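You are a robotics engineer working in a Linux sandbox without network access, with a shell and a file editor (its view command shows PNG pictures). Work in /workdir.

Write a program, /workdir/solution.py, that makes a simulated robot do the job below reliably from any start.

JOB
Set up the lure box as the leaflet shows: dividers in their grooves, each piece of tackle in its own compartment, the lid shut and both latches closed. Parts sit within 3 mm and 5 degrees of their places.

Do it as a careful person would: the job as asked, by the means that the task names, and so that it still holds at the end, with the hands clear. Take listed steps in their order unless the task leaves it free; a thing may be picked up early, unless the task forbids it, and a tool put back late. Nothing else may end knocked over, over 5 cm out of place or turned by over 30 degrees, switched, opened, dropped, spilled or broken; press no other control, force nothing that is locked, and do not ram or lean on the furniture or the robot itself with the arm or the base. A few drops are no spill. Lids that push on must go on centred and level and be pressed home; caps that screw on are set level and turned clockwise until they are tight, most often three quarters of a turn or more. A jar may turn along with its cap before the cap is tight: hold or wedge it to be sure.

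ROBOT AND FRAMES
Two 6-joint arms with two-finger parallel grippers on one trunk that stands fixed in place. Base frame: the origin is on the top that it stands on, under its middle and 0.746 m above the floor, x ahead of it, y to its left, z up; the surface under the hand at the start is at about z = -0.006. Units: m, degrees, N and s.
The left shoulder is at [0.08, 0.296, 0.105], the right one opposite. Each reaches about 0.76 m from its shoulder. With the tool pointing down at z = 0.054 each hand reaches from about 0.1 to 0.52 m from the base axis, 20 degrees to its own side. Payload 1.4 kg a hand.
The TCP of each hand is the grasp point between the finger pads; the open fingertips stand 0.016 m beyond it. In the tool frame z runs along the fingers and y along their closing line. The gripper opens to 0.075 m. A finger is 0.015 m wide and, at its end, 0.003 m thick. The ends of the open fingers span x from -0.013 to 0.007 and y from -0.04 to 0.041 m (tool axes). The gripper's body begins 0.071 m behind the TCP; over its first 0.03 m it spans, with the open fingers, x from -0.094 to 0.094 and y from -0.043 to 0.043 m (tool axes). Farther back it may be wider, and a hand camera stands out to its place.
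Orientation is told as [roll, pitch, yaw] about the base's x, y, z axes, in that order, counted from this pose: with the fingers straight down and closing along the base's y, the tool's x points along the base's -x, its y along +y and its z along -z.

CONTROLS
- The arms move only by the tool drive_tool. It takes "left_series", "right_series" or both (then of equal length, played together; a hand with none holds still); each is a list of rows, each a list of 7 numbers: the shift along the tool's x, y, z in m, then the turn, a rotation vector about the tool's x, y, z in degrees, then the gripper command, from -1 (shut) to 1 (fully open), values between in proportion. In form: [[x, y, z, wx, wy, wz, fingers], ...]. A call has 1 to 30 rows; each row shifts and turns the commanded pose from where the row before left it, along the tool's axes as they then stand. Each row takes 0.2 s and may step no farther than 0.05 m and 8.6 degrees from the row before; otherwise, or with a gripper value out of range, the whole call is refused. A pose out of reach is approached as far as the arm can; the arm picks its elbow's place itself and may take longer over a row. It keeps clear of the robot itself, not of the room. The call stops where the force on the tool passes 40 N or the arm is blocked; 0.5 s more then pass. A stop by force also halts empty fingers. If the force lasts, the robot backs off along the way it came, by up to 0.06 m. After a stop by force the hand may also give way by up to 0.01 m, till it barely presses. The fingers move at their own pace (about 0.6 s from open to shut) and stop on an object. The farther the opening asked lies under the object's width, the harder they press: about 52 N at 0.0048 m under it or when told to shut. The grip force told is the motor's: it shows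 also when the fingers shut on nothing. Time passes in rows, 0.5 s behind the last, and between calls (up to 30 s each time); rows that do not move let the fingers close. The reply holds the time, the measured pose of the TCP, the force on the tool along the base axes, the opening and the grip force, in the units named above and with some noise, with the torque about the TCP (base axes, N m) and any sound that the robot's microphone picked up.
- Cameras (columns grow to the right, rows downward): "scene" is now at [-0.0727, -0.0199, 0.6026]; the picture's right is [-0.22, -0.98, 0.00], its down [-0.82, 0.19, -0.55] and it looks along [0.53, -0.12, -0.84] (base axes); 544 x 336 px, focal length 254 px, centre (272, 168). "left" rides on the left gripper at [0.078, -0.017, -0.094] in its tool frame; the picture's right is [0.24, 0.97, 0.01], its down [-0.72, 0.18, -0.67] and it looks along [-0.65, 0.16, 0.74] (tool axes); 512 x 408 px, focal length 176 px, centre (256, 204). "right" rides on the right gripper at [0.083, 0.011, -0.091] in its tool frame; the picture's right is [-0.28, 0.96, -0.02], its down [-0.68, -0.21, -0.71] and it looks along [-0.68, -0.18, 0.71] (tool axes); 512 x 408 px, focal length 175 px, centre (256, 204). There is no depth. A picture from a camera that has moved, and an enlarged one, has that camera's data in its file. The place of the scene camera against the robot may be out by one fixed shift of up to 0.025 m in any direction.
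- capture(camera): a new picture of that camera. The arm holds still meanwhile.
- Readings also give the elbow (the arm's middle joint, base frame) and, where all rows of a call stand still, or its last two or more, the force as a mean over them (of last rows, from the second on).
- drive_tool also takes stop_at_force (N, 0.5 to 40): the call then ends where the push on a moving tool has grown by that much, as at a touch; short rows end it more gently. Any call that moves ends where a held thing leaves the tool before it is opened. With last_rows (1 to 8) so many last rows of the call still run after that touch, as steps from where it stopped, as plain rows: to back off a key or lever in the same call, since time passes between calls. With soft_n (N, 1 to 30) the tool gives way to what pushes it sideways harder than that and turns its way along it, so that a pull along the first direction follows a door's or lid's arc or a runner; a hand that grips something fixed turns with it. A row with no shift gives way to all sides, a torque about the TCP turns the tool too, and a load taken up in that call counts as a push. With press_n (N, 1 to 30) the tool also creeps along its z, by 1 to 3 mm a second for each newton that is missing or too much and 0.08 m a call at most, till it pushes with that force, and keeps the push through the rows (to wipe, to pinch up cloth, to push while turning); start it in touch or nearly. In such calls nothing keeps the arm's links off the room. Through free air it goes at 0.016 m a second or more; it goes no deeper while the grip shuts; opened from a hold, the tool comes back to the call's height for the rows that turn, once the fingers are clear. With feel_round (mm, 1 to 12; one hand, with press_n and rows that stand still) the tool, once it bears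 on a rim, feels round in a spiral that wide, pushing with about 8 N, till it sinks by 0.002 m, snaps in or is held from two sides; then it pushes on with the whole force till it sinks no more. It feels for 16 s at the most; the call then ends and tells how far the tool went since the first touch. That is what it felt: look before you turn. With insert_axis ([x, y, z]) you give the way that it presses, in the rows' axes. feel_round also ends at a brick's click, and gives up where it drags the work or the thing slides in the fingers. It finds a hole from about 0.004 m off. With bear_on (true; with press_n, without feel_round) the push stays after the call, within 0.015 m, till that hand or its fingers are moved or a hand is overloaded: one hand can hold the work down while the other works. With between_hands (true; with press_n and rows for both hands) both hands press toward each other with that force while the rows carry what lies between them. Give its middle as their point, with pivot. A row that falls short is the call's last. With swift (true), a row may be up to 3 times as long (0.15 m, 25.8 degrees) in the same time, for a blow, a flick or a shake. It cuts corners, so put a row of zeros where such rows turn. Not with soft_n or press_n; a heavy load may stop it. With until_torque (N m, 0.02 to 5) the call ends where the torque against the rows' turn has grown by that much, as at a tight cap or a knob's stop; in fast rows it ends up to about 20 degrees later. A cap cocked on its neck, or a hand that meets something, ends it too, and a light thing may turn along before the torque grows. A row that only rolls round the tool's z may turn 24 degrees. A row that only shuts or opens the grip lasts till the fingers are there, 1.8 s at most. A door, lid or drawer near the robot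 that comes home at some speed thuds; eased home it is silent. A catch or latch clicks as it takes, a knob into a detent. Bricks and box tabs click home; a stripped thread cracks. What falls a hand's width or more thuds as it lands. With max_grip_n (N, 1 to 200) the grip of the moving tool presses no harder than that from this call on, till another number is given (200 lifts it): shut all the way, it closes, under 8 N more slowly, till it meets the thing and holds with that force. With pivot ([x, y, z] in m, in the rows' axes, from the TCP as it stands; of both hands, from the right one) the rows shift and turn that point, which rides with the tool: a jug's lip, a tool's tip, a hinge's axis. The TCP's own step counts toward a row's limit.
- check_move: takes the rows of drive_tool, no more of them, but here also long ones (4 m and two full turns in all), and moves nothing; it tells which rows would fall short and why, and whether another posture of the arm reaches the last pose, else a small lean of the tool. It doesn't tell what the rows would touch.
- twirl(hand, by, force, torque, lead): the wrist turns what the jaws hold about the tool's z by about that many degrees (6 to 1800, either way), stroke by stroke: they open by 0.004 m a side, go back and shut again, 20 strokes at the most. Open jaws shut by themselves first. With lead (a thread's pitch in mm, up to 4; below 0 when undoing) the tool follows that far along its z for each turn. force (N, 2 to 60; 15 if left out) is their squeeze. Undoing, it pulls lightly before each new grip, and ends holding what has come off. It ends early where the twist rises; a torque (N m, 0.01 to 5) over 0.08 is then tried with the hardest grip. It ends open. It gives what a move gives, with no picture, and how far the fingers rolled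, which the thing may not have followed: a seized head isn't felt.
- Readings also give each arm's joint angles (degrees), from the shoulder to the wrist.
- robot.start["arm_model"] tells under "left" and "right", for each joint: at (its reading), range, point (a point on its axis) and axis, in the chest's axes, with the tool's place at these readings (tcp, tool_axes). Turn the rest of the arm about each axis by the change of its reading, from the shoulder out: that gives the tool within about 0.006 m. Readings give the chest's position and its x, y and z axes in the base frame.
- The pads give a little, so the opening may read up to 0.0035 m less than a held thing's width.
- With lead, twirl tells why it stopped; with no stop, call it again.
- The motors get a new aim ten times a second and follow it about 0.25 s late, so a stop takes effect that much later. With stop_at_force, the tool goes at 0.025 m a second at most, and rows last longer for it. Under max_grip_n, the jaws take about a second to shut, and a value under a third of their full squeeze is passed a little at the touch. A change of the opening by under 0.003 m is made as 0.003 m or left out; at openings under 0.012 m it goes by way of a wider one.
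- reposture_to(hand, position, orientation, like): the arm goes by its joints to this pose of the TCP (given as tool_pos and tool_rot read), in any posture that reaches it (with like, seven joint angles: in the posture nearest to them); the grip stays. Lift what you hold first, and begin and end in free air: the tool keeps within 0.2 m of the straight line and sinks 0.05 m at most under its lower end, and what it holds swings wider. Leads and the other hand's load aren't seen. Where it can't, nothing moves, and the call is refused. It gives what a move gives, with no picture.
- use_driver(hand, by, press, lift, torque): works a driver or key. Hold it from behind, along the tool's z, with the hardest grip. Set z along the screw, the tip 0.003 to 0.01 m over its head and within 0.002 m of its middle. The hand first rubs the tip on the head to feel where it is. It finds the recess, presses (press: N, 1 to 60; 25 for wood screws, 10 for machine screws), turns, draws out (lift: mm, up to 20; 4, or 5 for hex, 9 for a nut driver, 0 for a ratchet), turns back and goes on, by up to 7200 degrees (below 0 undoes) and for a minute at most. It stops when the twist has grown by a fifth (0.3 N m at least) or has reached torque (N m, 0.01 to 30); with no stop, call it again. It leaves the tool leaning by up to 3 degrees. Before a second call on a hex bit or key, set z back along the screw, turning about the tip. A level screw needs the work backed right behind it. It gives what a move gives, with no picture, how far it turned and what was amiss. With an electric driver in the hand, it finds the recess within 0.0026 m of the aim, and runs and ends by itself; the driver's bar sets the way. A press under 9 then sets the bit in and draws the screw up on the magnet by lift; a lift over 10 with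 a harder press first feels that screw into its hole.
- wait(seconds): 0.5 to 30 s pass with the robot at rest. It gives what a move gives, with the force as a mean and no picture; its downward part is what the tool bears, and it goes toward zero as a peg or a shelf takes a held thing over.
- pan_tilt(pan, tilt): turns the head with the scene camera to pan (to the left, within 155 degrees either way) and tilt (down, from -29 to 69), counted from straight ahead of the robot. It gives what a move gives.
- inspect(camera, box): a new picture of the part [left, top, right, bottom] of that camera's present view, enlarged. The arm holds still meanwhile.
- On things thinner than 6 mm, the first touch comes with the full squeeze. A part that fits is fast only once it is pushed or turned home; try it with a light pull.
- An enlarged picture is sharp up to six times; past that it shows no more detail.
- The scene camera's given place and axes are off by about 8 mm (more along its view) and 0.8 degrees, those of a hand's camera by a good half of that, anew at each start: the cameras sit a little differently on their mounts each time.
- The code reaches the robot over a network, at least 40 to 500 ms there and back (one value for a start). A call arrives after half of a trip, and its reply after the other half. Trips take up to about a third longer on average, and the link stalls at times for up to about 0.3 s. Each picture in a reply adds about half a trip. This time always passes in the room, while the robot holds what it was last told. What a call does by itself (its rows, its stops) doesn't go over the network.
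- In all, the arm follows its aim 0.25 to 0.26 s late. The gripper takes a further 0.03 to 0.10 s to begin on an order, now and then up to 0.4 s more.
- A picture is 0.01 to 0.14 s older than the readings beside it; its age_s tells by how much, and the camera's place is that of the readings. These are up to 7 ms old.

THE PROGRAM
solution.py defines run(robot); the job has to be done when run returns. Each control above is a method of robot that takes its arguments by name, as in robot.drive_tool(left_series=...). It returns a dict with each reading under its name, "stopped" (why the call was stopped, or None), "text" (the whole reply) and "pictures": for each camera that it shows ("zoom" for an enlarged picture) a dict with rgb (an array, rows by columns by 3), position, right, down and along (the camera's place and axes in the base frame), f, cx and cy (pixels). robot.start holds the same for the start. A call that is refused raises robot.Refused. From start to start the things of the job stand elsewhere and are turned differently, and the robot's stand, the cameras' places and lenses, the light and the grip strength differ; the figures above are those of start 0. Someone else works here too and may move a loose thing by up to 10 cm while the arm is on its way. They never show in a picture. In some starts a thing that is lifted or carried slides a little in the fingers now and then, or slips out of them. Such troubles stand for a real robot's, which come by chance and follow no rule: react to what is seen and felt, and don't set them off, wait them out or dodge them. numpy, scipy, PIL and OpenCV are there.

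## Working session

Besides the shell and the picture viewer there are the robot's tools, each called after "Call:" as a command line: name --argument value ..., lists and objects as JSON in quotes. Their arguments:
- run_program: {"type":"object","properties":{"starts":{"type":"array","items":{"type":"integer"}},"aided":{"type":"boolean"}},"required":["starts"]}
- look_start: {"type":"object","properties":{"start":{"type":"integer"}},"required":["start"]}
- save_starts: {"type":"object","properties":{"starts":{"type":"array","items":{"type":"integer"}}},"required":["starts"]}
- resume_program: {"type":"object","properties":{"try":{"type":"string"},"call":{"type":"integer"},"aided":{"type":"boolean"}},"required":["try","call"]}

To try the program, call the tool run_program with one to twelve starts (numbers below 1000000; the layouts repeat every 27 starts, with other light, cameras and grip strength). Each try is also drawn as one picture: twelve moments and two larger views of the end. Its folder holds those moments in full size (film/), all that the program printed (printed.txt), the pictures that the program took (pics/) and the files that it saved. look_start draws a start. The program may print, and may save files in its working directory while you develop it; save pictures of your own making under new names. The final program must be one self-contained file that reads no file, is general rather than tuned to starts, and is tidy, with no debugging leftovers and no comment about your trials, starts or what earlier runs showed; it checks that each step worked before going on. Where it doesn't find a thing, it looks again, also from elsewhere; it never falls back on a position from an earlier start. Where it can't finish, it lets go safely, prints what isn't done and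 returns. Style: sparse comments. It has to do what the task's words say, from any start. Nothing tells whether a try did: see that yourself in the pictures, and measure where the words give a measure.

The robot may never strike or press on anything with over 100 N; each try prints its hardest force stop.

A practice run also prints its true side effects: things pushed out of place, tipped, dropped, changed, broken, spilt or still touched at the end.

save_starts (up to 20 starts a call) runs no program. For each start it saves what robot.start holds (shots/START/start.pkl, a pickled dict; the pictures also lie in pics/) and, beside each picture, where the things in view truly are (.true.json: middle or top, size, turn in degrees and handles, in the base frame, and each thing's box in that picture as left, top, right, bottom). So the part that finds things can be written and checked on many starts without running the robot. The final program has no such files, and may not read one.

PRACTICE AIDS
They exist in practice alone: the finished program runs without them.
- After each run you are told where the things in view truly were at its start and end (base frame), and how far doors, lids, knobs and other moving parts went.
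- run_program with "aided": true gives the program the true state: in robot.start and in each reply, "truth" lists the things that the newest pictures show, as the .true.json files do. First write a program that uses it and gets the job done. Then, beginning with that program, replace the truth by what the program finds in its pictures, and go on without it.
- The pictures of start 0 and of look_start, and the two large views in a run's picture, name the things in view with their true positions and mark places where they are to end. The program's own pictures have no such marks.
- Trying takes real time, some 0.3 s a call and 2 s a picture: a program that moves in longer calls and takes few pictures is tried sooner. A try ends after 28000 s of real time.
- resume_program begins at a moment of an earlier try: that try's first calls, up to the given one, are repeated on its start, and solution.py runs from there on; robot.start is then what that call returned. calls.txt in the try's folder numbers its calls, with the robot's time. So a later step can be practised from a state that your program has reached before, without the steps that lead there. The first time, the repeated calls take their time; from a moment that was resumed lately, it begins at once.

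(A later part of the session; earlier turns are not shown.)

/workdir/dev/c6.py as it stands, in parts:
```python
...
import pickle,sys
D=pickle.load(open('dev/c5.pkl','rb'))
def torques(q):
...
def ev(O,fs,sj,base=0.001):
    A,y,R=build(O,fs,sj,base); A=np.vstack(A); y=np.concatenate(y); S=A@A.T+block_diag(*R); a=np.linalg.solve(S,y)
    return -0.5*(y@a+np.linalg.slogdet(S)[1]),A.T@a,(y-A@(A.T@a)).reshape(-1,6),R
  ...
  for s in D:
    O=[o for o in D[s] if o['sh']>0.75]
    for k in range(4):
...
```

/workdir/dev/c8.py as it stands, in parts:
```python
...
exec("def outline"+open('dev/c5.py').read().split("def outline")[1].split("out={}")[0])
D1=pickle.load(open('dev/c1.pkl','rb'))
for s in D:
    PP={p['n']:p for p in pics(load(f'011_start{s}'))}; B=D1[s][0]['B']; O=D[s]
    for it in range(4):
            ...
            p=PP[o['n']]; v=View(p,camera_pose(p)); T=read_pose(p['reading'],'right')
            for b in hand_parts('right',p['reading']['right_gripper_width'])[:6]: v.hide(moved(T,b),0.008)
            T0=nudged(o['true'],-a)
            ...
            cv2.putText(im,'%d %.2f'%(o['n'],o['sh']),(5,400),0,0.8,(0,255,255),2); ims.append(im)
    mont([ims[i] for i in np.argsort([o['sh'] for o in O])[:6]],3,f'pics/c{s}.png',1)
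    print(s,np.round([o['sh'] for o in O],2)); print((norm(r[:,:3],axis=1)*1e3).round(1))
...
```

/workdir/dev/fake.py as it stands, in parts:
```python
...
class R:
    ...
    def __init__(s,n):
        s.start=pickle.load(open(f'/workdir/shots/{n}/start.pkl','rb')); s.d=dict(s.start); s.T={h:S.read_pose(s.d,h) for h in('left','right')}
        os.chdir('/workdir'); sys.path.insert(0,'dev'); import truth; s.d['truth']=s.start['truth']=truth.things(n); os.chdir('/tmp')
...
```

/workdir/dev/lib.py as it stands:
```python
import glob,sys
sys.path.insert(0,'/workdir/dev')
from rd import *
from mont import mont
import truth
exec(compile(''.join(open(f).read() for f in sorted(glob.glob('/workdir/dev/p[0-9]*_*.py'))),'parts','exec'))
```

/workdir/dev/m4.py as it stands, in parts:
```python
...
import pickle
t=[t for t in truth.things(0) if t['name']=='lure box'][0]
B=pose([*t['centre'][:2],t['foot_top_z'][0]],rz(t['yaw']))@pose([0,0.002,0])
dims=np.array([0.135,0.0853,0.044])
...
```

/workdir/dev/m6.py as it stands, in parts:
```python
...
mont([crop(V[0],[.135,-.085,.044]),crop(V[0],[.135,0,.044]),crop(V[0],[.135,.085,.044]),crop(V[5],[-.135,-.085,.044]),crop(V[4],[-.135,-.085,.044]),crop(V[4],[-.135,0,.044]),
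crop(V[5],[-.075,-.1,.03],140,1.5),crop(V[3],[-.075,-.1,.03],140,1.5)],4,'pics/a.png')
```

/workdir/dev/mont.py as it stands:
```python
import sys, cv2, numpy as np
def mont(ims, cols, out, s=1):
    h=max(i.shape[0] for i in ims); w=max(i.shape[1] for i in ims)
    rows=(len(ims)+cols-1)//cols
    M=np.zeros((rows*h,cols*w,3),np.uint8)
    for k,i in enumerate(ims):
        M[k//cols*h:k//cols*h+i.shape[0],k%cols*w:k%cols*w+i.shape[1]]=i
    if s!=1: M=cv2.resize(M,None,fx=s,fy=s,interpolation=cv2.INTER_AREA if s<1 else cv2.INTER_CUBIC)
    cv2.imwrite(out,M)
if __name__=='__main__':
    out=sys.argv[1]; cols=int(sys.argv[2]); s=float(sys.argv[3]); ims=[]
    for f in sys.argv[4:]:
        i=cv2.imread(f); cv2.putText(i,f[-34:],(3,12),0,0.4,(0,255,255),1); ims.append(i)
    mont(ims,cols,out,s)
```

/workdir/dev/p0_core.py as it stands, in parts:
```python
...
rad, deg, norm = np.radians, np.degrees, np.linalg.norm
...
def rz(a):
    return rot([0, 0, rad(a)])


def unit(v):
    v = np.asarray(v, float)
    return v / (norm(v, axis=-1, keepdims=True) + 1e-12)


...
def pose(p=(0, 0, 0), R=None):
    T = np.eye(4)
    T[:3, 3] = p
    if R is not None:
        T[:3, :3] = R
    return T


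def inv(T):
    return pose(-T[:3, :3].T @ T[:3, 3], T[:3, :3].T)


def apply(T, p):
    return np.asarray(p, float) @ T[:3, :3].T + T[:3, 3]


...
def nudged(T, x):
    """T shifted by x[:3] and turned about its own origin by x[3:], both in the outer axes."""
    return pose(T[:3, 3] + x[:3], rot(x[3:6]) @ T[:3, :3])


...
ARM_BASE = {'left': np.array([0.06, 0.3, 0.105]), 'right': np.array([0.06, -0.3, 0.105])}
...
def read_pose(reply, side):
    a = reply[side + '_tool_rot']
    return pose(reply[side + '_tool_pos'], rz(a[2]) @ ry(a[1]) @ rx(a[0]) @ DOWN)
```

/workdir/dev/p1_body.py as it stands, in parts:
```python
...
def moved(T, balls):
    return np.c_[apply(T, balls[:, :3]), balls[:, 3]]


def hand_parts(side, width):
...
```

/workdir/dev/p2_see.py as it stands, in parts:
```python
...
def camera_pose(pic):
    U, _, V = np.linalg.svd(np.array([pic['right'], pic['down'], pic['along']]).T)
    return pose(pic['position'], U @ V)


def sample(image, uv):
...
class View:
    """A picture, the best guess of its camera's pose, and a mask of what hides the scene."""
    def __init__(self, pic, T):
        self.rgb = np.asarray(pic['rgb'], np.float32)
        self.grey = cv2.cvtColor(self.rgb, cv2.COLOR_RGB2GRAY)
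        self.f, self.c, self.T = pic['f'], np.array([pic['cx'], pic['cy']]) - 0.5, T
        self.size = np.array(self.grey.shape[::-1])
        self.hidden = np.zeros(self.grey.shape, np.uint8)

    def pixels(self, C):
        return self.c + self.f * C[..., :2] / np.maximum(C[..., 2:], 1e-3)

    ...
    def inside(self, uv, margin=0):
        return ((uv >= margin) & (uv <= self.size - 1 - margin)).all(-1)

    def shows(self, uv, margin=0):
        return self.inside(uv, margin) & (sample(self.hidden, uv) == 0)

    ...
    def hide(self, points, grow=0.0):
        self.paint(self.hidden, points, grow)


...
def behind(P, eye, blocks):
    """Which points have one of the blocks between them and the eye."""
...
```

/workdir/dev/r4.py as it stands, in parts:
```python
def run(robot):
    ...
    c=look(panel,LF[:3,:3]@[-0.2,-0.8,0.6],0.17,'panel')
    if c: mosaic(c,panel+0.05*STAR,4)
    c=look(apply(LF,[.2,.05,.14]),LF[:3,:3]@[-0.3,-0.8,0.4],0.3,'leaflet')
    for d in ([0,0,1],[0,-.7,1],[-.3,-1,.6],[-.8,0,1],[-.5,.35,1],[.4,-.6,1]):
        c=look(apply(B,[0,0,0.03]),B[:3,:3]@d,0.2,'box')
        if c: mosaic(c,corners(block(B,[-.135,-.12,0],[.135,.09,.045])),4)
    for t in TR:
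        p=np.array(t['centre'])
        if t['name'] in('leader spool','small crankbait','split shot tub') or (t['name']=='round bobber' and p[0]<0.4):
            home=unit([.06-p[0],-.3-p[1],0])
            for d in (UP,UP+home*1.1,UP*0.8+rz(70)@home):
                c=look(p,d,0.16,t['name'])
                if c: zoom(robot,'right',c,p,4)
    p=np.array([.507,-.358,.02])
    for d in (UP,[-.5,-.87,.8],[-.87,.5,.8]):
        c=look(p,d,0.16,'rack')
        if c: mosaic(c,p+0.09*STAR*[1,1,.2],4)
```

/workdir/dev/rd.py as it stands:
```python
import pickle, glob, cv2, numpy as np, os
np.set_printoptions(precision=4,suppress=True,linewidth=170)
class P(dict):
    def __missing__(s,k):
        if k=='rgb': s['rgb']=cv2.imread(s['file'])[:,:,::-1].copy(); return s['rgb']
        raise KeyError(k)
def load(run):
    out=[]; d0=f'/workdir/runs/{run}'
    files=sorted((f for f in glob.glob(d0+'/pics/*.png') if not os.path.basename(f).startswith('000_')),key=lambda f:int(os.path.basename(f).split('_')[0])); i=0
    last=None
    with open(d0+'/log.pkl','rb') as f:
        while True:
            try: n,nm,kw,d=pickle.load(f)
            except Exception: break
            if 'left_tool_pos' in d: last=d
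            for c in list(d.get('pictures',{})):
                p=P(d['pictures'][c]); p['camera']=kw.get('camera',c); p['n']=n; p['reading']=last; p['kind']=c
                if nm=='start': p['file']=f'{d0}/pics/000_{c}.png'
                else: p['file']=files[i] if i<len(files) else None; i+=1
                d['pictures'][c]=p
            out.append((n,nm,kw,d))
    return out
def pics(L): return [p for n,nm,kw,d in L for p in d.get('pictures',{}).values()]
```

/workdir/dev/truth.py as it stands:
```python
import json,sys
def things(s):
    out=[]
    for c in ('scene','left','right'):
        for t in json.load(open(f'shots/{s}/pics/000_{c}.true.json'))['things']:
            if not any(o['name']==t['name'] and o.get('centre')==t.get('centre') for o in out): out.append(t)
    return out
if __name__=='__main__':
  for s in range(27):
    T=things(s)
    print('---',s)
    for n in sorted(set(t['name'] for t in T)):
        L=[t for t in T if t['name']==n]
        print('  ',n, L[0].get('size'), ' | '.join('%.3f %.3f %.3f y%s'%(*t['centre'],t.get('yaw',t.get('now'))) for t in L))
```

View /workdir/pics/c3.png

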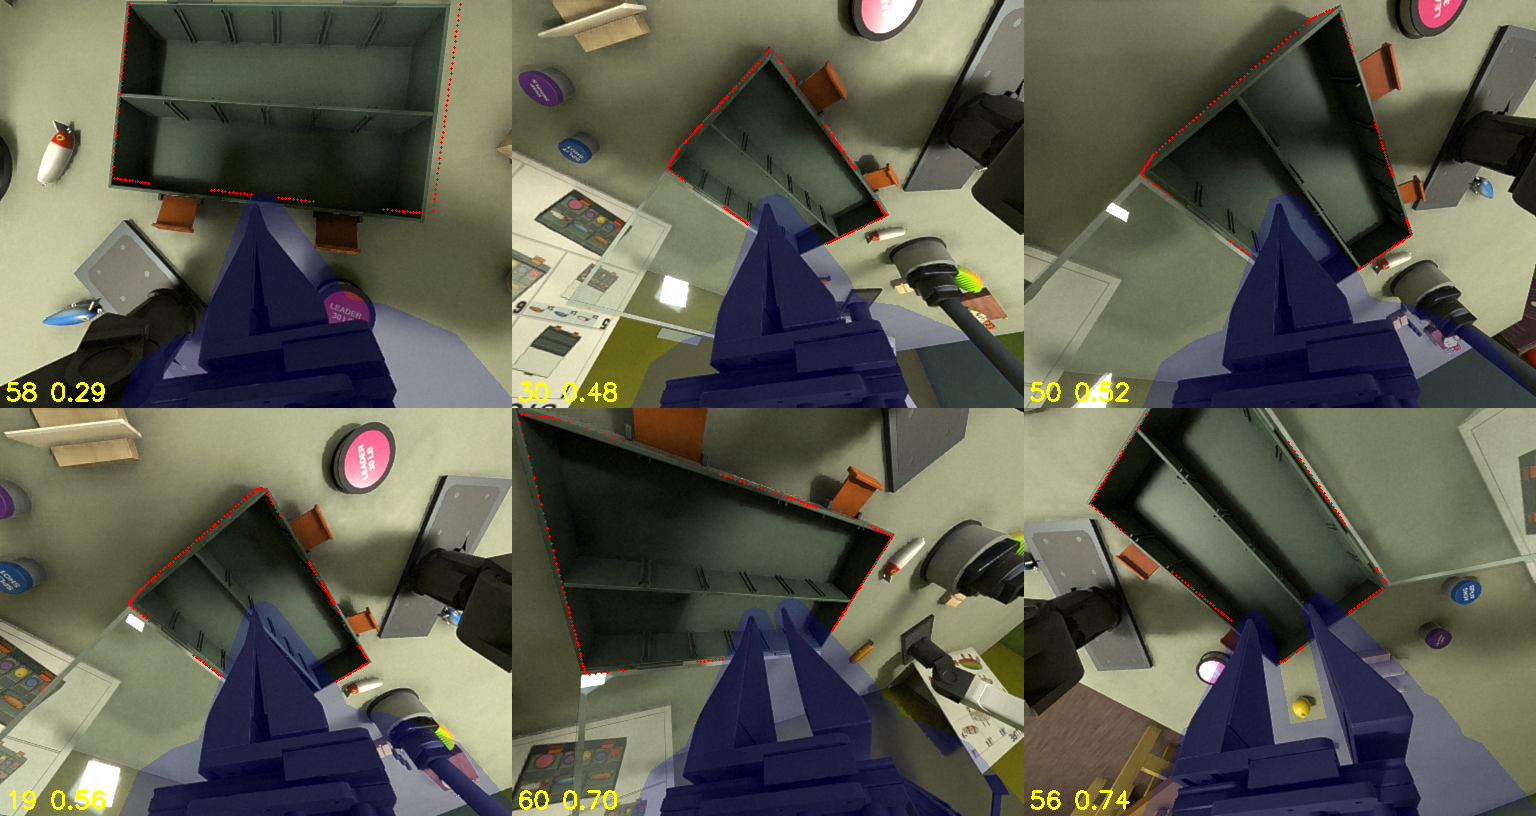

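```bash
cd /workdir && cp dev/p2_see.py dev/old_p2.py && cat > dev/p3_lines.py <<'EOF'

# ---------------------------------------------------------------- straight edges

class Band:
    """Parallel straight edges that are searched for together.

    Each edge is (start, end, side, polarity): side points to where the picture is lighter,
    and polarity is how much an edge of the opposite sense still counts.
    """

    def __init__(self, *edges, blocks=(), weight=1.0, noise=0.00015):
        self.edges, self.blocks, self.weight, self.noise = edges, blocks, weight, noise

    def candidates(self, view, M, reach):
        """The band's two visible ends, their picture normal, and the best (score, end offsets in pixels)."""
        a, b = self.edges[0][:2]
        t = np.linspace(0, 1, int(np.clip(norm(np.subtract(b, a)) / 0.001, 20, 110)))[:, None]
        P = [np.array(e[0]) + t * np.subtract(e[1], e[0]) for e in self.edges]
        C = [apply(M, p) for p in P]
        seen = (C[0][:, 2] > 0.02) & ~behind(P[0], inv(M)[:3, 3], self.blocks)
        for c in C:
            seen &= view.shows(view.pixels(c), 3)
        if seen.sum() < 8:
            return None
        uv, depth = view.pixels(C[0][seen]), C[0][seen, 2]
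        length = norm(uv[-1] - uv[0])
        if length < 12:
            return None
        along = (uv[-1] - uv[0]) / length
        normal, s = np.array([along[1], -along[0]]), (uv - uv[0]) @ along / length
        scale = view.f / np.median(depth)
        far = max(1.5, reach * scale)
        step = min(0.5, far / 10)
        n, pad = int(far / step), int(2 / step)
        offsets = np.arange(-n - pad, n + pad + 1) * step
        score = 0
        for c, (_, _, side, polarity) in zip(C, self.edges):
            here = view.pixels(c[seen])
            sense = np.sign((view.pixels(c[seen][0] + 1e-4 * M[:3, :3] @ side) - here[0]) @ normal)
            line = here[:, None] + offsets[:, None] * normal
            rise = sample(view.logs, line + 0.7 * normal) - sample(view.logs, line - 0.7 * normal)
            rise = ndimage.uniform_filter1d(rise, 5, axis=0, mode='nearest') * sense
            light = rise.mean(2)
            g = np.hypot(np.where(light > 0, light, polarity * light), polarity * 2 * rise.std(2))
            top = ndimage.maximum_filter1d(g, 2 * pad + 1, axis=1) + 1e-6
            score = score + (g / top) ** 2 * top / (top + 0.06) * view.shows(line)
        ends = np.arange(-n, n + 1, 1 + n // 40)
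        grid = np.stack(np.meshgrid(ends, ends, indexing='ij'), -1).astype(np.float32)
        votes = sum(cv2.remap(row[None].astype(np.float32), grid @ np.float32([1 - k, k]) + np.float32(n + pad),
                              grid[..., 0] * 0, cv2.INTER_LINEAR) for row, k in zip(score, s))
        peaks = np.argwhere(votes == ndimage.maximum_filter(votes, 5))
        peaks = peaks[np.argsort(-votes[tuple(peaks.T)])[:4]]
        worth = self.weight * 2.5 * np.sqrt(length * len(s) / (np.ptp(np.flatnonzero(seen)) + 1))
        found = [(votes[tuple(p)] / len(s), ends[p] * step) for p in peaks]
        noise = np.hypot(0.2, self.noise * view.f / depth[[0, -1]])
        return P[0][seen][[0, -1]], normal, noise, worth, found


def fit_bands(sights, sigma, reach, x=None):
    """Fits parameters with the prior sigma (or a covariance) so that bands lie on their edges.

    A sight is (view, place, bands): place(x) is the model's pose in the camera, bands(eye) its edges.
    Returns x, its covariance and the mean strength of the edges (0 to 1).
    """
    prior = np.diag(np.square(sigma)) if np.ndim(sigma) == 1 else sigma
    x, cov, quality = np.zeros(len(prior)) if x is None else x, prior, 0.0
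    for far in (reach, max(0.001, reach / 4), 0.0007):
        beam, most = [(0.0, 0.0, -x, prior)], 1e-6
        for view, place, bands in sights:
            M, nearby = place(x), [place(x + d) for d in np.eye(len(x)) * 1e-6]
            for band in bands(inv(M)[:3, 3]):
                result = band.candidates(view, M, far)
                if result is None:
                    continue
                ends, normal, noise, worth, found = result
                J = np.array([(view.pixels(apply(N, ends)) - view.pixels(apply(M, ends))) @ normal for N in nearby]).T / 1e-6
                most += worth * len(band.edges)
                grown = [(cost - 0.2 * worth * len(band.edges), got, dx, C) for cost, got, dx, C in beam]
                for cost, got, dx, C in beam:
                    S = np.linalg.inv(J @ C @ J.T + np.diag(noise ** 2))
                    K = C @ J.T @ S
                    for score, offset in found:
                        miss = offset - J @ dx
                        grown.append((cost + miss @ S @ miss / 2 - worth * score, got + worth * score,
                                      dx + K @ miss, C - K @ J @ C))
                beam = sorted(grown, key=lambda h: h[0])[:24]
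        x, cov, quality = x + beam[0][2], beam[0][3], beam[0][1] / most
    return x, cov, quality


def block_edge(lo, hi, axis, sb, sc, eye, bevel, trim=0.003):
    """One rounded edge of a block as the eye sees it: start, end, outward direction, and which faces show."""
    b, c = (axis + 1) % 3, (axis + 2) % 3
    start, out = np.array(lo, float), np.zeros(3)
    start[b], start[c] = (hi if sb > 0 else lo)[b] - sb * bevel, (hi if sc > 0 else lo)[c] - sc * bevel
    faces = (eye[b] - start[b]) * sb > 0, (eye[c] - start[c]) * sc > 0
    out[[b, c]] = (eye[c] - start[c], start[b] - eye[b]) if faces[0] != faces[1] else (sb, sc)
    out = unit(out) * np.sign(out[b] * sb + out[c] * sc)
    start += bevel * out
    end = start.copy()
    start[axis], end[axis] = lo[axis] + trim, hi[axis] - trim
    return start, end, out, faces


def top_edge(lo, hi, axis, side, eye, bevel, trim=0.003):
    """A block's top edge along x or y: start, end, outward direction, and whether the side face shows."""
    start, end, out, faces = block_edge(lo, hi, axis, *((side, 1) if axis == 0 else (1, side)), eye, bevel, trim)
    return start, end, (side * np.eye(3)[1 - axis] if faces[axis] else out), faces[axis]


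BOX = np.array([0.135, 0.085, 0.045])
WALL, FLOOR, PITCH, ROW = 0.003, 0.003, 0.044, 0.04175


def box_bands(eye):
    lo, hi = BOX * [-1, -1, 0], BOX
    bands = []
    for axis, side in ((0, -1), (1, -1), (1, 1), (0, 1)):
        a, b = lo.copy(), hi.copy()
        (a if side > 0 else b)[1 - axis] = side * (BOX[1 - axis] - WALL)
        *outer, out, faced = top_edge(a, b, axis, side, eye, 0.0008)
        *inner, into, _ = top_edge(a, b, axis, -side, eye, 0.0008)
        bands.append(Band((*inner, -into, 0.3), (*outer, -out if faced else out, 0.4)))
    middle = [top_edge(lo * [1, 0, 1] - [0, WALL / 2, 0], hi * [1, 0, 1] + [0, WALL / 2, 0], 0, s, eye, 0.0008, 0.005)
              for s in (-1, 1)]
    bands.insert(1, Band(*[(a, b, -out, 0.3) for a, b, out, _ in middle]))
    for axis, side in ((0, -1), (1, -1), (1, 1), (0, 1)):
        if eye[1 - axis] * side > BOX[1 - axis] + 0.1 * eye[2]:
            a, b, out, _ = block_edge(lo, hi, axis, *((side, -1) if axis == 0 else (-1, side)), eye, 0.0005)
            bands.append(Band((a, b, out, 0.2), noise=0.0005))
    return bands
EOF
python - <<'EOF'
s=open('/workdir/dev/p2_see.py').read()
s=s.replace("        self.f, self.c, self.T =","        self.logs = np.log(cv2.GaussianBlur(self.rgb, (0, 0), 0.6) + 40)\n        self.f, self.c, self.T =")
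open('/workdir/dev/p2_see.py','w').write(s)
EOF
cat > dev/c9.py <<'EOF'
from c6 import *
import time
D1=pickle.load(open('dev/c1.pkl','rb'))
for s in D:
    PP={p['n']:p for p in pics(load(f'011_start{s}'))}; B=D1[s][0]['B']; O=D[s]; ims=[]; t0=time.time()
    for o in O:
        p=PP[o['n']]; v=View(p,camera_pose(p)); T=read_pose(p['reading'],'right')
        for b in hand_parts('right',p['reading']['right_gripper_width'])[:6]: v.hide(moved(T,b),0.008)
        place=lambda x: inv(nudged(T,x)@o['X'])@B
        x,o['cov'],o['ql']=fit_bands([(v,place,box_bands)],[.015]*3+[.06]*3,0.025); o['true']=nudged(T,x); o['sh']=1
        im=p['rgb'][:,:,::-1].copy(); M=place(x)
        for b in box_bands(inv(M)[:3,3]):
            for e in b.edges:
                for u in v.pixels(apply(M,np.linspace(e[0],e[1],14))): 
                    if v.inside(u): im[int(round(u[1])),int(round(u[0]))]=(0,0,255)
        cv2.putText(im,'%d %.2f'%(o['n'],o['ql']),(5,400),0,0.8,(0,255,255),2); ims.append(im)
    w=np.ones(len(O))
    for k in range(8):
        _,x,r,R=ev([dict(o,cov=o['cov']*ww) for o,ww in zip(O,w)],['off','tau'],0.15,0.002); m=np.array([a@np.linalg.solve(o['cov']*4+b-o['cov']*4*ww,a) for a,b,o,ww in zip(r,R,O,w)]); w=1+(m/15)**2
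    mont([ims[i] for i in np.argsort(-m)[:6]],3,f'pics/c{s}.png',1)
    print(s,'t',round((time.time()-t0)/32,2),np.round([o['ql'] for o in O],2)); print((norm(r[:,:3],axis=1)*1e3).round(1)); print(m.round())
pickle.dump(D,open('dev/c5.pkl','wb'))
EOF
python dev/c9.py
```

```text
0 t 0.09 [0.58 0.51 0.58 0.62 0.52 0.56 0.49 0.52 0.58 0.45 0.58 0.54 0.6  0.52 0.44 0.52 0.55 0.56 0.53 0.61 0.58 0.59 0.55 0.6  0.56 0.56 0.57 0.56 0.66 0.54 0.55 0.56]
[1.  0.5 1.1 1.7 1.6 1.8 1.4 1.2 1.9 0.9 5.5 1.  0.7 2.6 2.5 0.8 1.5 1.6 1.1 0.6 1.1 1.  1.3 2.4 1.4 1.4 8.5 1.5 1.9 0.4 1.3 0.8]
[3. 1. 2. 3. 3. 3. 2. 2. 4. 4. 4. 1. 1. 5. 5. 2. 3. 1. 2. 1. 2. 1. 4. 2. 3. 1. 9. 2. 9. 1. 1. 1.]
3 t 0.09 [0.6  0.47 0.64 0.5  0.63 0.58 0.59 0.54 0.62 0.58 0.54 0.62 0.54 0.54 0.56 0.53 0.53 0.54 0.57 0.54 0.6  0.62 0.55 0.58 0.56 0.54 0.58 0.64 0.53 0.57 0.59 0.56]
[0.7 1.7 0.8 0.7 0.6 0.5 0.7 1.7 1.  1.  0.7 0.5 1.1 1.1 0.4 0.5 0.5 0.9 1.3 0.9 0.5 0.8 0.7 2.2 0.5 0.7 0.6 0.9 0.6 0.5 1.5 1.1]
[1. 2. 1. 2. 2. 1. 2. 3. 2. 3. 1. 1. 3. 2. 1. 1. 1. 2. 3. 2. 2. 4. 2. 4. 0. 3. 1. 2. 3. 1. 3. 3.]
17 t 0.08 [0.52 0.53 0.56 0.55 0.48 0.54 0.51 0.49 0.54 0.5  0.54 0.49 0.54 0.54 0.42 0.53 0.51 0.51 0.51 0.52 0.5  0.53 0.51 0.52 0.49 0.53 0.43 0.53 0.47 0.51 0.52 0.47]
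[ 5.3  1.5  2.2  7.3  6.4  0.2  1.5  1.   0.8  1.2  0.9  0.9  0.7  1.   8.7  1.9  4.6  4.5  1.5  0.5  1.8  2.3  0.9  1.2  1.   2.7 11.7  1.5  2.3  1.2  0.6 15.4]
[ 11.   1.   6.  37.  31.   3.   1.   1.   2.   2.   2.   2.   2.   1.  16.   5.  12.  11.   8.   3.   8.   3.   5.   5.   3.   4.  19.   2.   3.   3.   1. 261.]
21 t 0.08 [0.52 0.3  0.61 0.5  0.46 0.6  0.52 0.6  0.55 0.53 0.55 0.61 0.55 0.55 0.53 0.56 0.3  0.51 0.52 0.54 0.57 0.57 0.57 0.29 0.57 0.57 0.58 0.57 0.55 0.6  0.57 0.63]
[ 1.5 20.5  1.5  1.7  5.1  1.8  1.2  0.6  2.4  2.1  1.3  0.8  2.4  1.4  0.7  1.6 19.7  2.1  1.3  1.   0.7  1.8  2.4 16.9  1.1  2.1  1.2  1.9  1.4  2.3  1.3  1.2]
[ 4.  7.  5.  4. 30.  2.  2.  2.  5.  3.  5.  1.  6.  2.  1.  3. 16.  4.  2.  2.  2.  3.  4.  5.  2.  6.  1.  4.  5.  5.  5.  5.]
```

```bash
cd /workdir && sed -i "s/o\['sh'\]>0.75/o['ql']>0.45/; s/o\['cov'\]\*4/o['cov']*1.5/" dev/c6.py && python dev/c6.py
```

```text
start 0 30
   ['off'] 1019 0.1
   ['off', 'tau'] 1018 0.1
   ['off', 'sgn'] 1023 0.1
   ['off', 'dir'] 1042 0.05
   ['off', 'gain'] 1011 0.1
   ['off', 'sin', 'cos'] 1012 0.1
   ['off', 'sin2', 'cos2'] 1002 0.1
   ['off', 'tau', 'sgn'] 1021 0.1
   ['off', 'tau', 'dir'] 1046 0.05
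   ['off', 'tau', 'sgn', 'dir'] 1052 0.05
   ['off', 'tau', 'sgn', 'dir', 'gain'] 1051 0.05
   ['off', 'tau', 'sgn', 'dir', 'gain', 'sin', 'cos', 'sin2', 'cos2'] 1037 0.05
cam [0.5 1.6 2.6] [ 0.49 -0.11 -0.02] off [-0.22 -0.26 -0.6   0.12 -0.11  0.72] 
tau [ 0.    0.05  0.17 -0.05 -0.91  0.  ] sgn [ 0.   -0.02 -0.04  0.19  0.17  0.09] dir [-0.17 -0.07 -0.   -0.01 -0.06 -0.04]
start 3 32
   ['off'] 1044 0.1
   ['off', 'tau'] 1078 0.1
   ['off', 'sgn'] 1082 0.1
   ['off', 'dir'] 1080 0.1
   ['off', 'gain'] 1058 0.1
   ['off', 'sin', 'cos'] 1057 0.1
   ['off', 'sin2', 'cos2'] 1051 0.1
   ['off', 'tau', 'sgn'] 1080 0.1
   ['off', 'tau', 'dir'] 1118 0.05
   ['off', 'tau', 'sgn', 'dir'] 1126 0.05
   ['off', 'tau', 'sgn', 'dir', 'gain'] 1119 0.05
   ['off', 'tau', 'sgn', 'dir', 'gain', 'sin', 'cos', 'sin2', 'cos2'] 1099 0.05
cam [4.2 5.  0.6] [ 0.03  0.18 -0.11] off [ 0.33 -0.2   0.74  2.29  0.17  0.47] 
tau [ 0.   -0.02 -0.12  0.45 -0.88  0.  ] sgn [ 0.   -0.01  0.05  0.13  0.21  0.04] dir [-0.18 -0.03 -0.   -0.03 -0.09 -0.04]
start 17 26
   ['off'] 826 0.1
   ['off', 'tau'] 824 0.1
   ['off', 'sgn'] 827 0.1
   ['off', 'dir'] 838 0.1
   ['off', 'gain'] 818 0.1
   ['off', 'sin', 'cos'] 816 0.1
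   ['off', 'sin2', 'cos2'] 811 0.1
   ['off', 'tau', 'sgn'] 825 0.1
   ['off', 'tau', 'dir'] 834 0.1
   ['off', 'tau', 'sgn', 'dir'] 834 0.1
   ['off', 'tau', 'sgn', 'dir', 'gain'] 826 0.1
   ['off', 'tau', 'sgn', 'dir', 'gain', 'sin', 'cos', 'sin2', 'cos2'] 814 0.1
cam [ 7.2 -4.8 -7.5] [0.16 0.45 0.16] off [-0.02 -0.32  1.37 -1.79 -0.31 -0.16] 
tau [ 0.   -0.01 -0.09 -0.3   0.49  0.  ] sgn [ 0.   -0.02  0.09  0.23 -0.07 -0.03] dir [-0.17  0.02 -0.05 -0.01 -0.06 -0.09]
start 21 28
   ['off'] 876 0.2
   ['off', 'tau'] 876 0.2
   ['off', 'sgn'] 874 0.2
   ['off', 'dir'] 887 0.1
   ['off', 'gain'] 884 0.2
   ['off', 'sin', 'cos'] 882 0.2
   ['off', 'sin2', 'cos2'] 877 0.2
   ['off', 'tau', 'sgn'] 873 0.2
   ['off', 'tau', 'dir'] 895 0.1
   ['off', 'tau', 'sgn', 'dir'] 894 0.1
   ['off', 'tau', 'sgn', 'dir', 'gain'] 893 0.1
   ['off', 'tau', 'sgn', 'dir', 'gain', 'sin', 'cos', 'sin2', 'cos2'] 876 0.1
cam [-9.1 -6.5  5.2] [0.12 0.01 0.21] off [-0.46  0.43 -1.51  2.88  0.22  2.11] 
tau [ 0.   -0.    0.32 -0.27 -1.06  0.  ] sgn [ 0.    0.03 -0.09  0.17  0.02  0.05] dir [-0.21 -0.06  0.01 -0.04 -0.1  -0.06]
```

View /workdir/pics/c17.png

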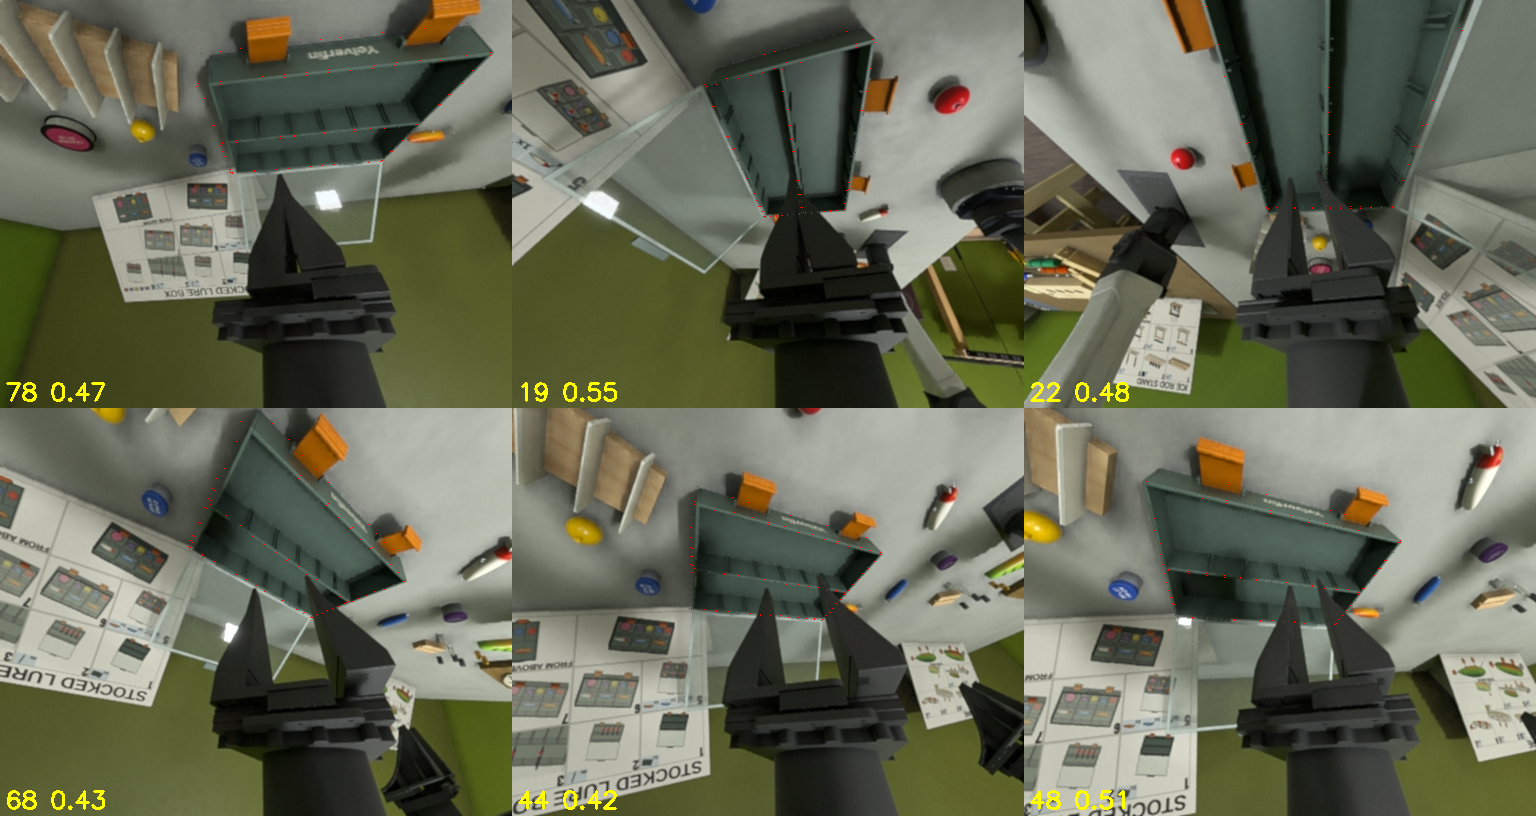

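Call:
save_starts --starts '[108,109,110,111,112,113,114,115,116,117,118,119,120,121,122,123,124,125,126,127]'

```text
shots/108: start.pkl, pics/000_scene.true.json, pics/000_right.true.json, pics/000_left.true.json
shots/109: start.pkl, pics/000_scene.true.json, pics/000_right.true.json, pics/000_left.true.json
shots/110: start.pkl, pics/000_scene.true.json, pics/000_right.true.json, pics/000_left.true.json
shots/111: start.pkl, pics/000_scene.true.json, pics/000_right.true.json, pics/000_left.true.json
shots/112: start.pkl, pics/000_scene.true.json, pics/000_right.true.json, pics/000_left.true.json
shots/113: start.pkl, pics/000_scene.true.json, pics/000_right.true.json, pics/000_left.true.json
shots/114: start.pkl, pics/000_scene.true.json, pics/000_right.true.json, pics/000_left.true.json
shots/115: start.pkl, pics/000_scene.true.json, pics/000_right.true.json, pics/000_left.true.json
shots/116: start.pkl, pics/000_scene.true.json, pics/000_right.true.json, pics/000_left.true.json
shots/117: start.pkl, pics/000_scene.true.json, pics/000_right.true.json, pics/000_left.true.json
shots/118: start.pkl, pics/000_scene.true.json, pics/000_right.true.json, pics/000_left.true.json
shots/119: start.pkl, pics/000_scene.true.json, pics/000_right.true.json, pics/000_left.true.json
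shots/120: start.pkl, pics/000_scene.true.json, pics/000_right.true.json, pics/000_left.true.json
shots/121: start.pkl, pics/000_scene.true.json, pics/000_right.true.json, pics/000_left.true.json
shots/122: start.pkl, pics/000_scene.true.json, pics/000_right.true.json, pics/000_left.true.json
shots/123: start.pkl, pics/000_scene.true.json, pics/000_right.true.json, pics/000_left.true.json
shots/124: start.pkl, pics/000_scene.true.json, pics/000_right.true.json, pics/000_left.true.json
shots/125: start.pkl, pics/000_scene.true.json, pics/000_right.true.json, pics/000_left.true.json
shots/126: start.pkl, pics/000_scene.true.json, pics/000_right.true.json, pics/000_left.true.json
shots/127: start.pkl, pics/000_scene.true.json, pics/000_right.true.json, pics/000_left.true.json
```

Call:
save_starts --starts '[128,129,130,131,132,133,134,135,136,137,138,139,140,141,142,143,144,145,146,147]'

```text
shots/128: start.pkl, pics/000_scene.true.json, pics/000_right.true.json, pics/000_left.true.json
shots/129: start.pkl, pics/000_scene.true.json, pics/000_right.true.json, pics/000_left.true.json
shots/130: start.pkl, pics/000_scene.true.json, pics/000_right.true.json, pics/000_left.true.json
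shots/131: start.pkl, pics/000_scene.true.json, pics/000_right.true.json, pics/000_left.true.json
shots/132: start.pkl, pics/000_scene.true.json, pics/000_right.true.json, pics/000_left.true.json
shots/133: start.pkl, pics/000_scene.true.json, pics/000_right.true.json, pics/000_left.true.json
shots/134: start.pkl, pics/000_scene.true.json, pics/000_right.true.json, pics/000_left.true.json
shots/135: start.pkl, pics/000_scene.true.json, pics/000_right.true.json, pics/000_left.true.json
shots/136: start.pkl, pics/000_scene.true.json, pics/000_right.true.json, pics/000_left.true.json
shots/137: start.pkl, pics/000_scene.true.json, pics/000_right.true.json, pics/000_left.true.json
shots/138: start.pkl, pics/000_scene.true.json, pics/000_right.true.json, pics/000_left.true.json
shots/139: start.pkl, pics/000_scene.true.json, pics/000_right.true.json, pics/000_left.true.json
shots/140: start.pkl, pics/000_scene.true.json, pics/000_right.true.json, pics/000_left.true.json
shots/141: start.pkl, pics/000_scene.true.json, pics/000_right.true.json, pics/000_left.true.json
shots/142: start.pkl, pics/000_scene.true.json, pics/000_right.true.json, pics/000_left.true.json
shots/143: start.pkl, pics/000_scene.true.json, pics/000_right.true.json, pics/000_left.true.json
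shots/144: start.pkl, pics/000_scene.true.json, pics/000_right.true.json, pics/000_left.true.json
shots/145: start.pkl, pics/000_scene.true.json, pics/000_right.true.json, pics/000_left.true.json
shots/146: start.pkl, pics/000_scene.true.json, pics/000_right.true.json, pics/000_left.true.json
shots/147: start.pkl, pics/000_scene.true.json, pics/000_right.true.json, pics/000_left.true.json
```

```bash
cd /workdir && cat > dev/layouts.py <<'EOF'
from lib import *
import pickle,os
S=sorted(int(s) for s in os.listdir('/workdir/shots'))
def boxof(T):
    t=[t for t in T if t['name']=='lure box']
    return pose([*t[0]['centre'][:2],t[0]['foot_top_z'][0]],rz(t[0]['yaw']))@pose([0,0.002,0]) if t else None
TT={s:truth.things(s) for s in S}
out={}
for s in S:
    B=boxof(TT[s])
    if B is None: print('nobox',s); continue
    items=[]
    for s2 in [s]+[k for k in S if k%27==s%27 and k!=s]:
        B2=boxof(TT[s2])
        if B2 is None: continue
        for t in TT[s2]:
            if 'size' not in t or t['name']=='lure box': continue
            P=B@inv(B2)@pose(t['centre'],rz(t['yaw']))
            n={'divider':6,'round bobber':2,'small crankbait':3}.get(t['name'],1); same=[p for nm,p in items if nm==t['name']]
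            if len(same)<n and all(norm(p[:3,3]-P[:3,3])>0.02 for p in same): items.append((t['name'],P))
    out[s]=dict(B=B,items=items)
pickle.dump(out,open('dev/layouts.pkl','wb'))
ims=[]
for s in [s for s in out if s>=108][:40]:
    o=out[s]; im=np.full((300,220,3),255,np.uint8); B=o['B']
    px=lambda p:(int(60+p[0]*190),int(115-p[1]*190))
    for b in ARM_BASE.values(): cv2.circle(im,px(b),int(.5*190),(200,200,200)); cv2.circle(im,px(b),6,(0,0,0),-1)
    cv2.circle(im,px([0,0]),7,(90,90,90),-1)
    cv2.fillConvexPoly(im,np.array([px(apply(B,[x,y,0])) for x,y in((-.135,-.085),(.135,-.085),(.135,.085),(-.135,.085))]),(60,90,60))
    cv2.polylines(im,[np.array([px(apply(B,[x,y,0])) for x,y in((-.135,.2),(.135,.2),(.135,.085),(-.135,.085))])],1,(160,190,160))
    for nm,P in o['items']:
        if nm=='divider': cv2.line(im,px(apply(P,[0,-.04,0])),px(apply(P,[0,.04,0])),(0,0,0))
        elif 'crank' in nm: cv2.line(im,px(apply(P,[-.035,0,0])),px(apply(P,[.035,0,0])),(0,120,255),2)
        elif 'block' not in nm: cv2.circle(im,px(P[:3,3]),5 if 'spool' in nm else 3,(0,0,255) if 'bob' in nm else (255,0,0) if 'tub' in nm else (255,0,255),-1)
    cv2.putText(im,'%d n%d'%(s,len(o['items'])),(2,12),0,0.4,(0,0,0)); ims.append(im)
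mont(ims,8,'pics/a.png')
d=lambda p,side: np.hypot(*(p[:2]-ARM_BASE[side][:2]))
for nm in ('divider','crank','tub','bobber','spool'):
    print(nm,np.percentile([max([min(d(P[:3,3],'right'),d(P[:3,3],'left')) for n,P in o['items'] if nm in n] or [0]) for o in out.values()],[25,50,75,90,97,100]).round(3),
      'min',np.percentile([min([d(P[:3,3],'right') for n,P in o['items'] if nm in n] or [1]) for o in out.values()],[0,3,10,25]).round(3))
print('div right',np.percentile([max([d(P[:3,3],'right') for n,P in o['items'] if 'divider' in n] or [0]) for o in out.values()],[25,50,75,90,97,100]).round(3))
pl=[[x,y,0] for x in(-.11,.088) for y in(-.042,.042)]
print('box',np.percentile([max(d(p,'right') for p in apply(o['B'],pl)) for o in out.values()],[0,25,50,75,90,97,100]).round(3),np.percentile([min(d(p,'right') for p in apply(o['B'],pl)) for o in out.values()],[0,3,25,50,100]).round(3))
print('base in box frame',np.array([apply(inv(o['B']),ARM_BASE['right'])[:2] for o in out.values()]).round(2).tolist())
EOF
python dev/layouts.py
```

```text
divider [0.405 0.508 0.564 0.591 0.597 0.614] min [0.131 0.163 0.21  0.254]
crank [0.26  0.308 0.346 0.379 0.502 0.516] min [0.107 0.107 0.127 0.163]
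tub [0.384 0.492 0.532 0.576 0.717 0.736] min [0.105 0.106 0.133 0.196]
bobber [0.405 0.518 0.601 0.673 0.735 0.745] min [0.102 0.106 0.172 0.232]
spool [0.184 0.317 0.53  0.605 0.742 0.757] min [0.126 0.145 0.155 0.184]
div right [0.405 0.508 0.564 0.591 0.597 0.614]
box [0.314 0.38  0.436 0.471 0.491 0.557 0.558] [0.12  0.154 0.251 0.282 0.42 ]
base in box frame [[-0.32, -0.24], [0.24, -0.06], [-0.08, -0.29], [-0.09, -0.22], [-0.13, -0.46], [-0.37, 0.28], [-0.01, -0.35], [-0.05, -0.37], [-0.34, 0.07], [-0.01, -0.32], [-0.02, -0.37], [-0.37, -0.13], [-0.13, -0.36], [-0.27, -0.24], [-0.07, -0.34], [-0.1, -0.31], [0.04, -0.31], [0.18, -0.3], [-0.13, -0.29], [-0.12, -0.38], [-0.22, -0.31], [-0.01, -0.28], [0.2, 0.01], [-0.13, -0.29], [-0.06, -0.28], [0.11, -0.27], [-0.02, -0.32], [-0.32, -0.24], [0.21, -0.29], [-0.27, -0.24], [-0.32, -0.24], [0.24, -0.06], [-0.32, -0.24], [0.21, -0.29], [-0.08, -0.29], [-0.09, -0.22], [-0.14, -0.46], [-0.37, 0.28], [-0.01, -0.35], [-0.05, -0.37], [-0.34, 0.07], [-0.01, -0.32], [-0.12, -0.38], [-0.37, -0.13], [-0.13, -0.36], [0.03, -0.25], [-0.21, -0.33], [-0.1, -0.31], [0.04, -0.31], [-0.22, -0.33], [-0.13, -0.29], [-0.12, -0.38], [-0.22, -0.31], [-0.01, -0.28], [0.2, 0.01], [-0.13, -0.29], [-0.06, -0.28], [0.11, -0.27], [-0.02, -0.32], [-0.32, -0.24], [0.21, -0.29], [-0.08, -0.29], [-0.09, -0.22], [-0.14, -0.46], [-0.37, 0.28], [-0.01, -0.35], [-0.05, -0.37], [-0.34, 0.07], [-0.01, -0.32], [-0.12, -0.38], [-0.4, 0.11], [-0.13, -0.36], [-0.02, -0.37]]
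```

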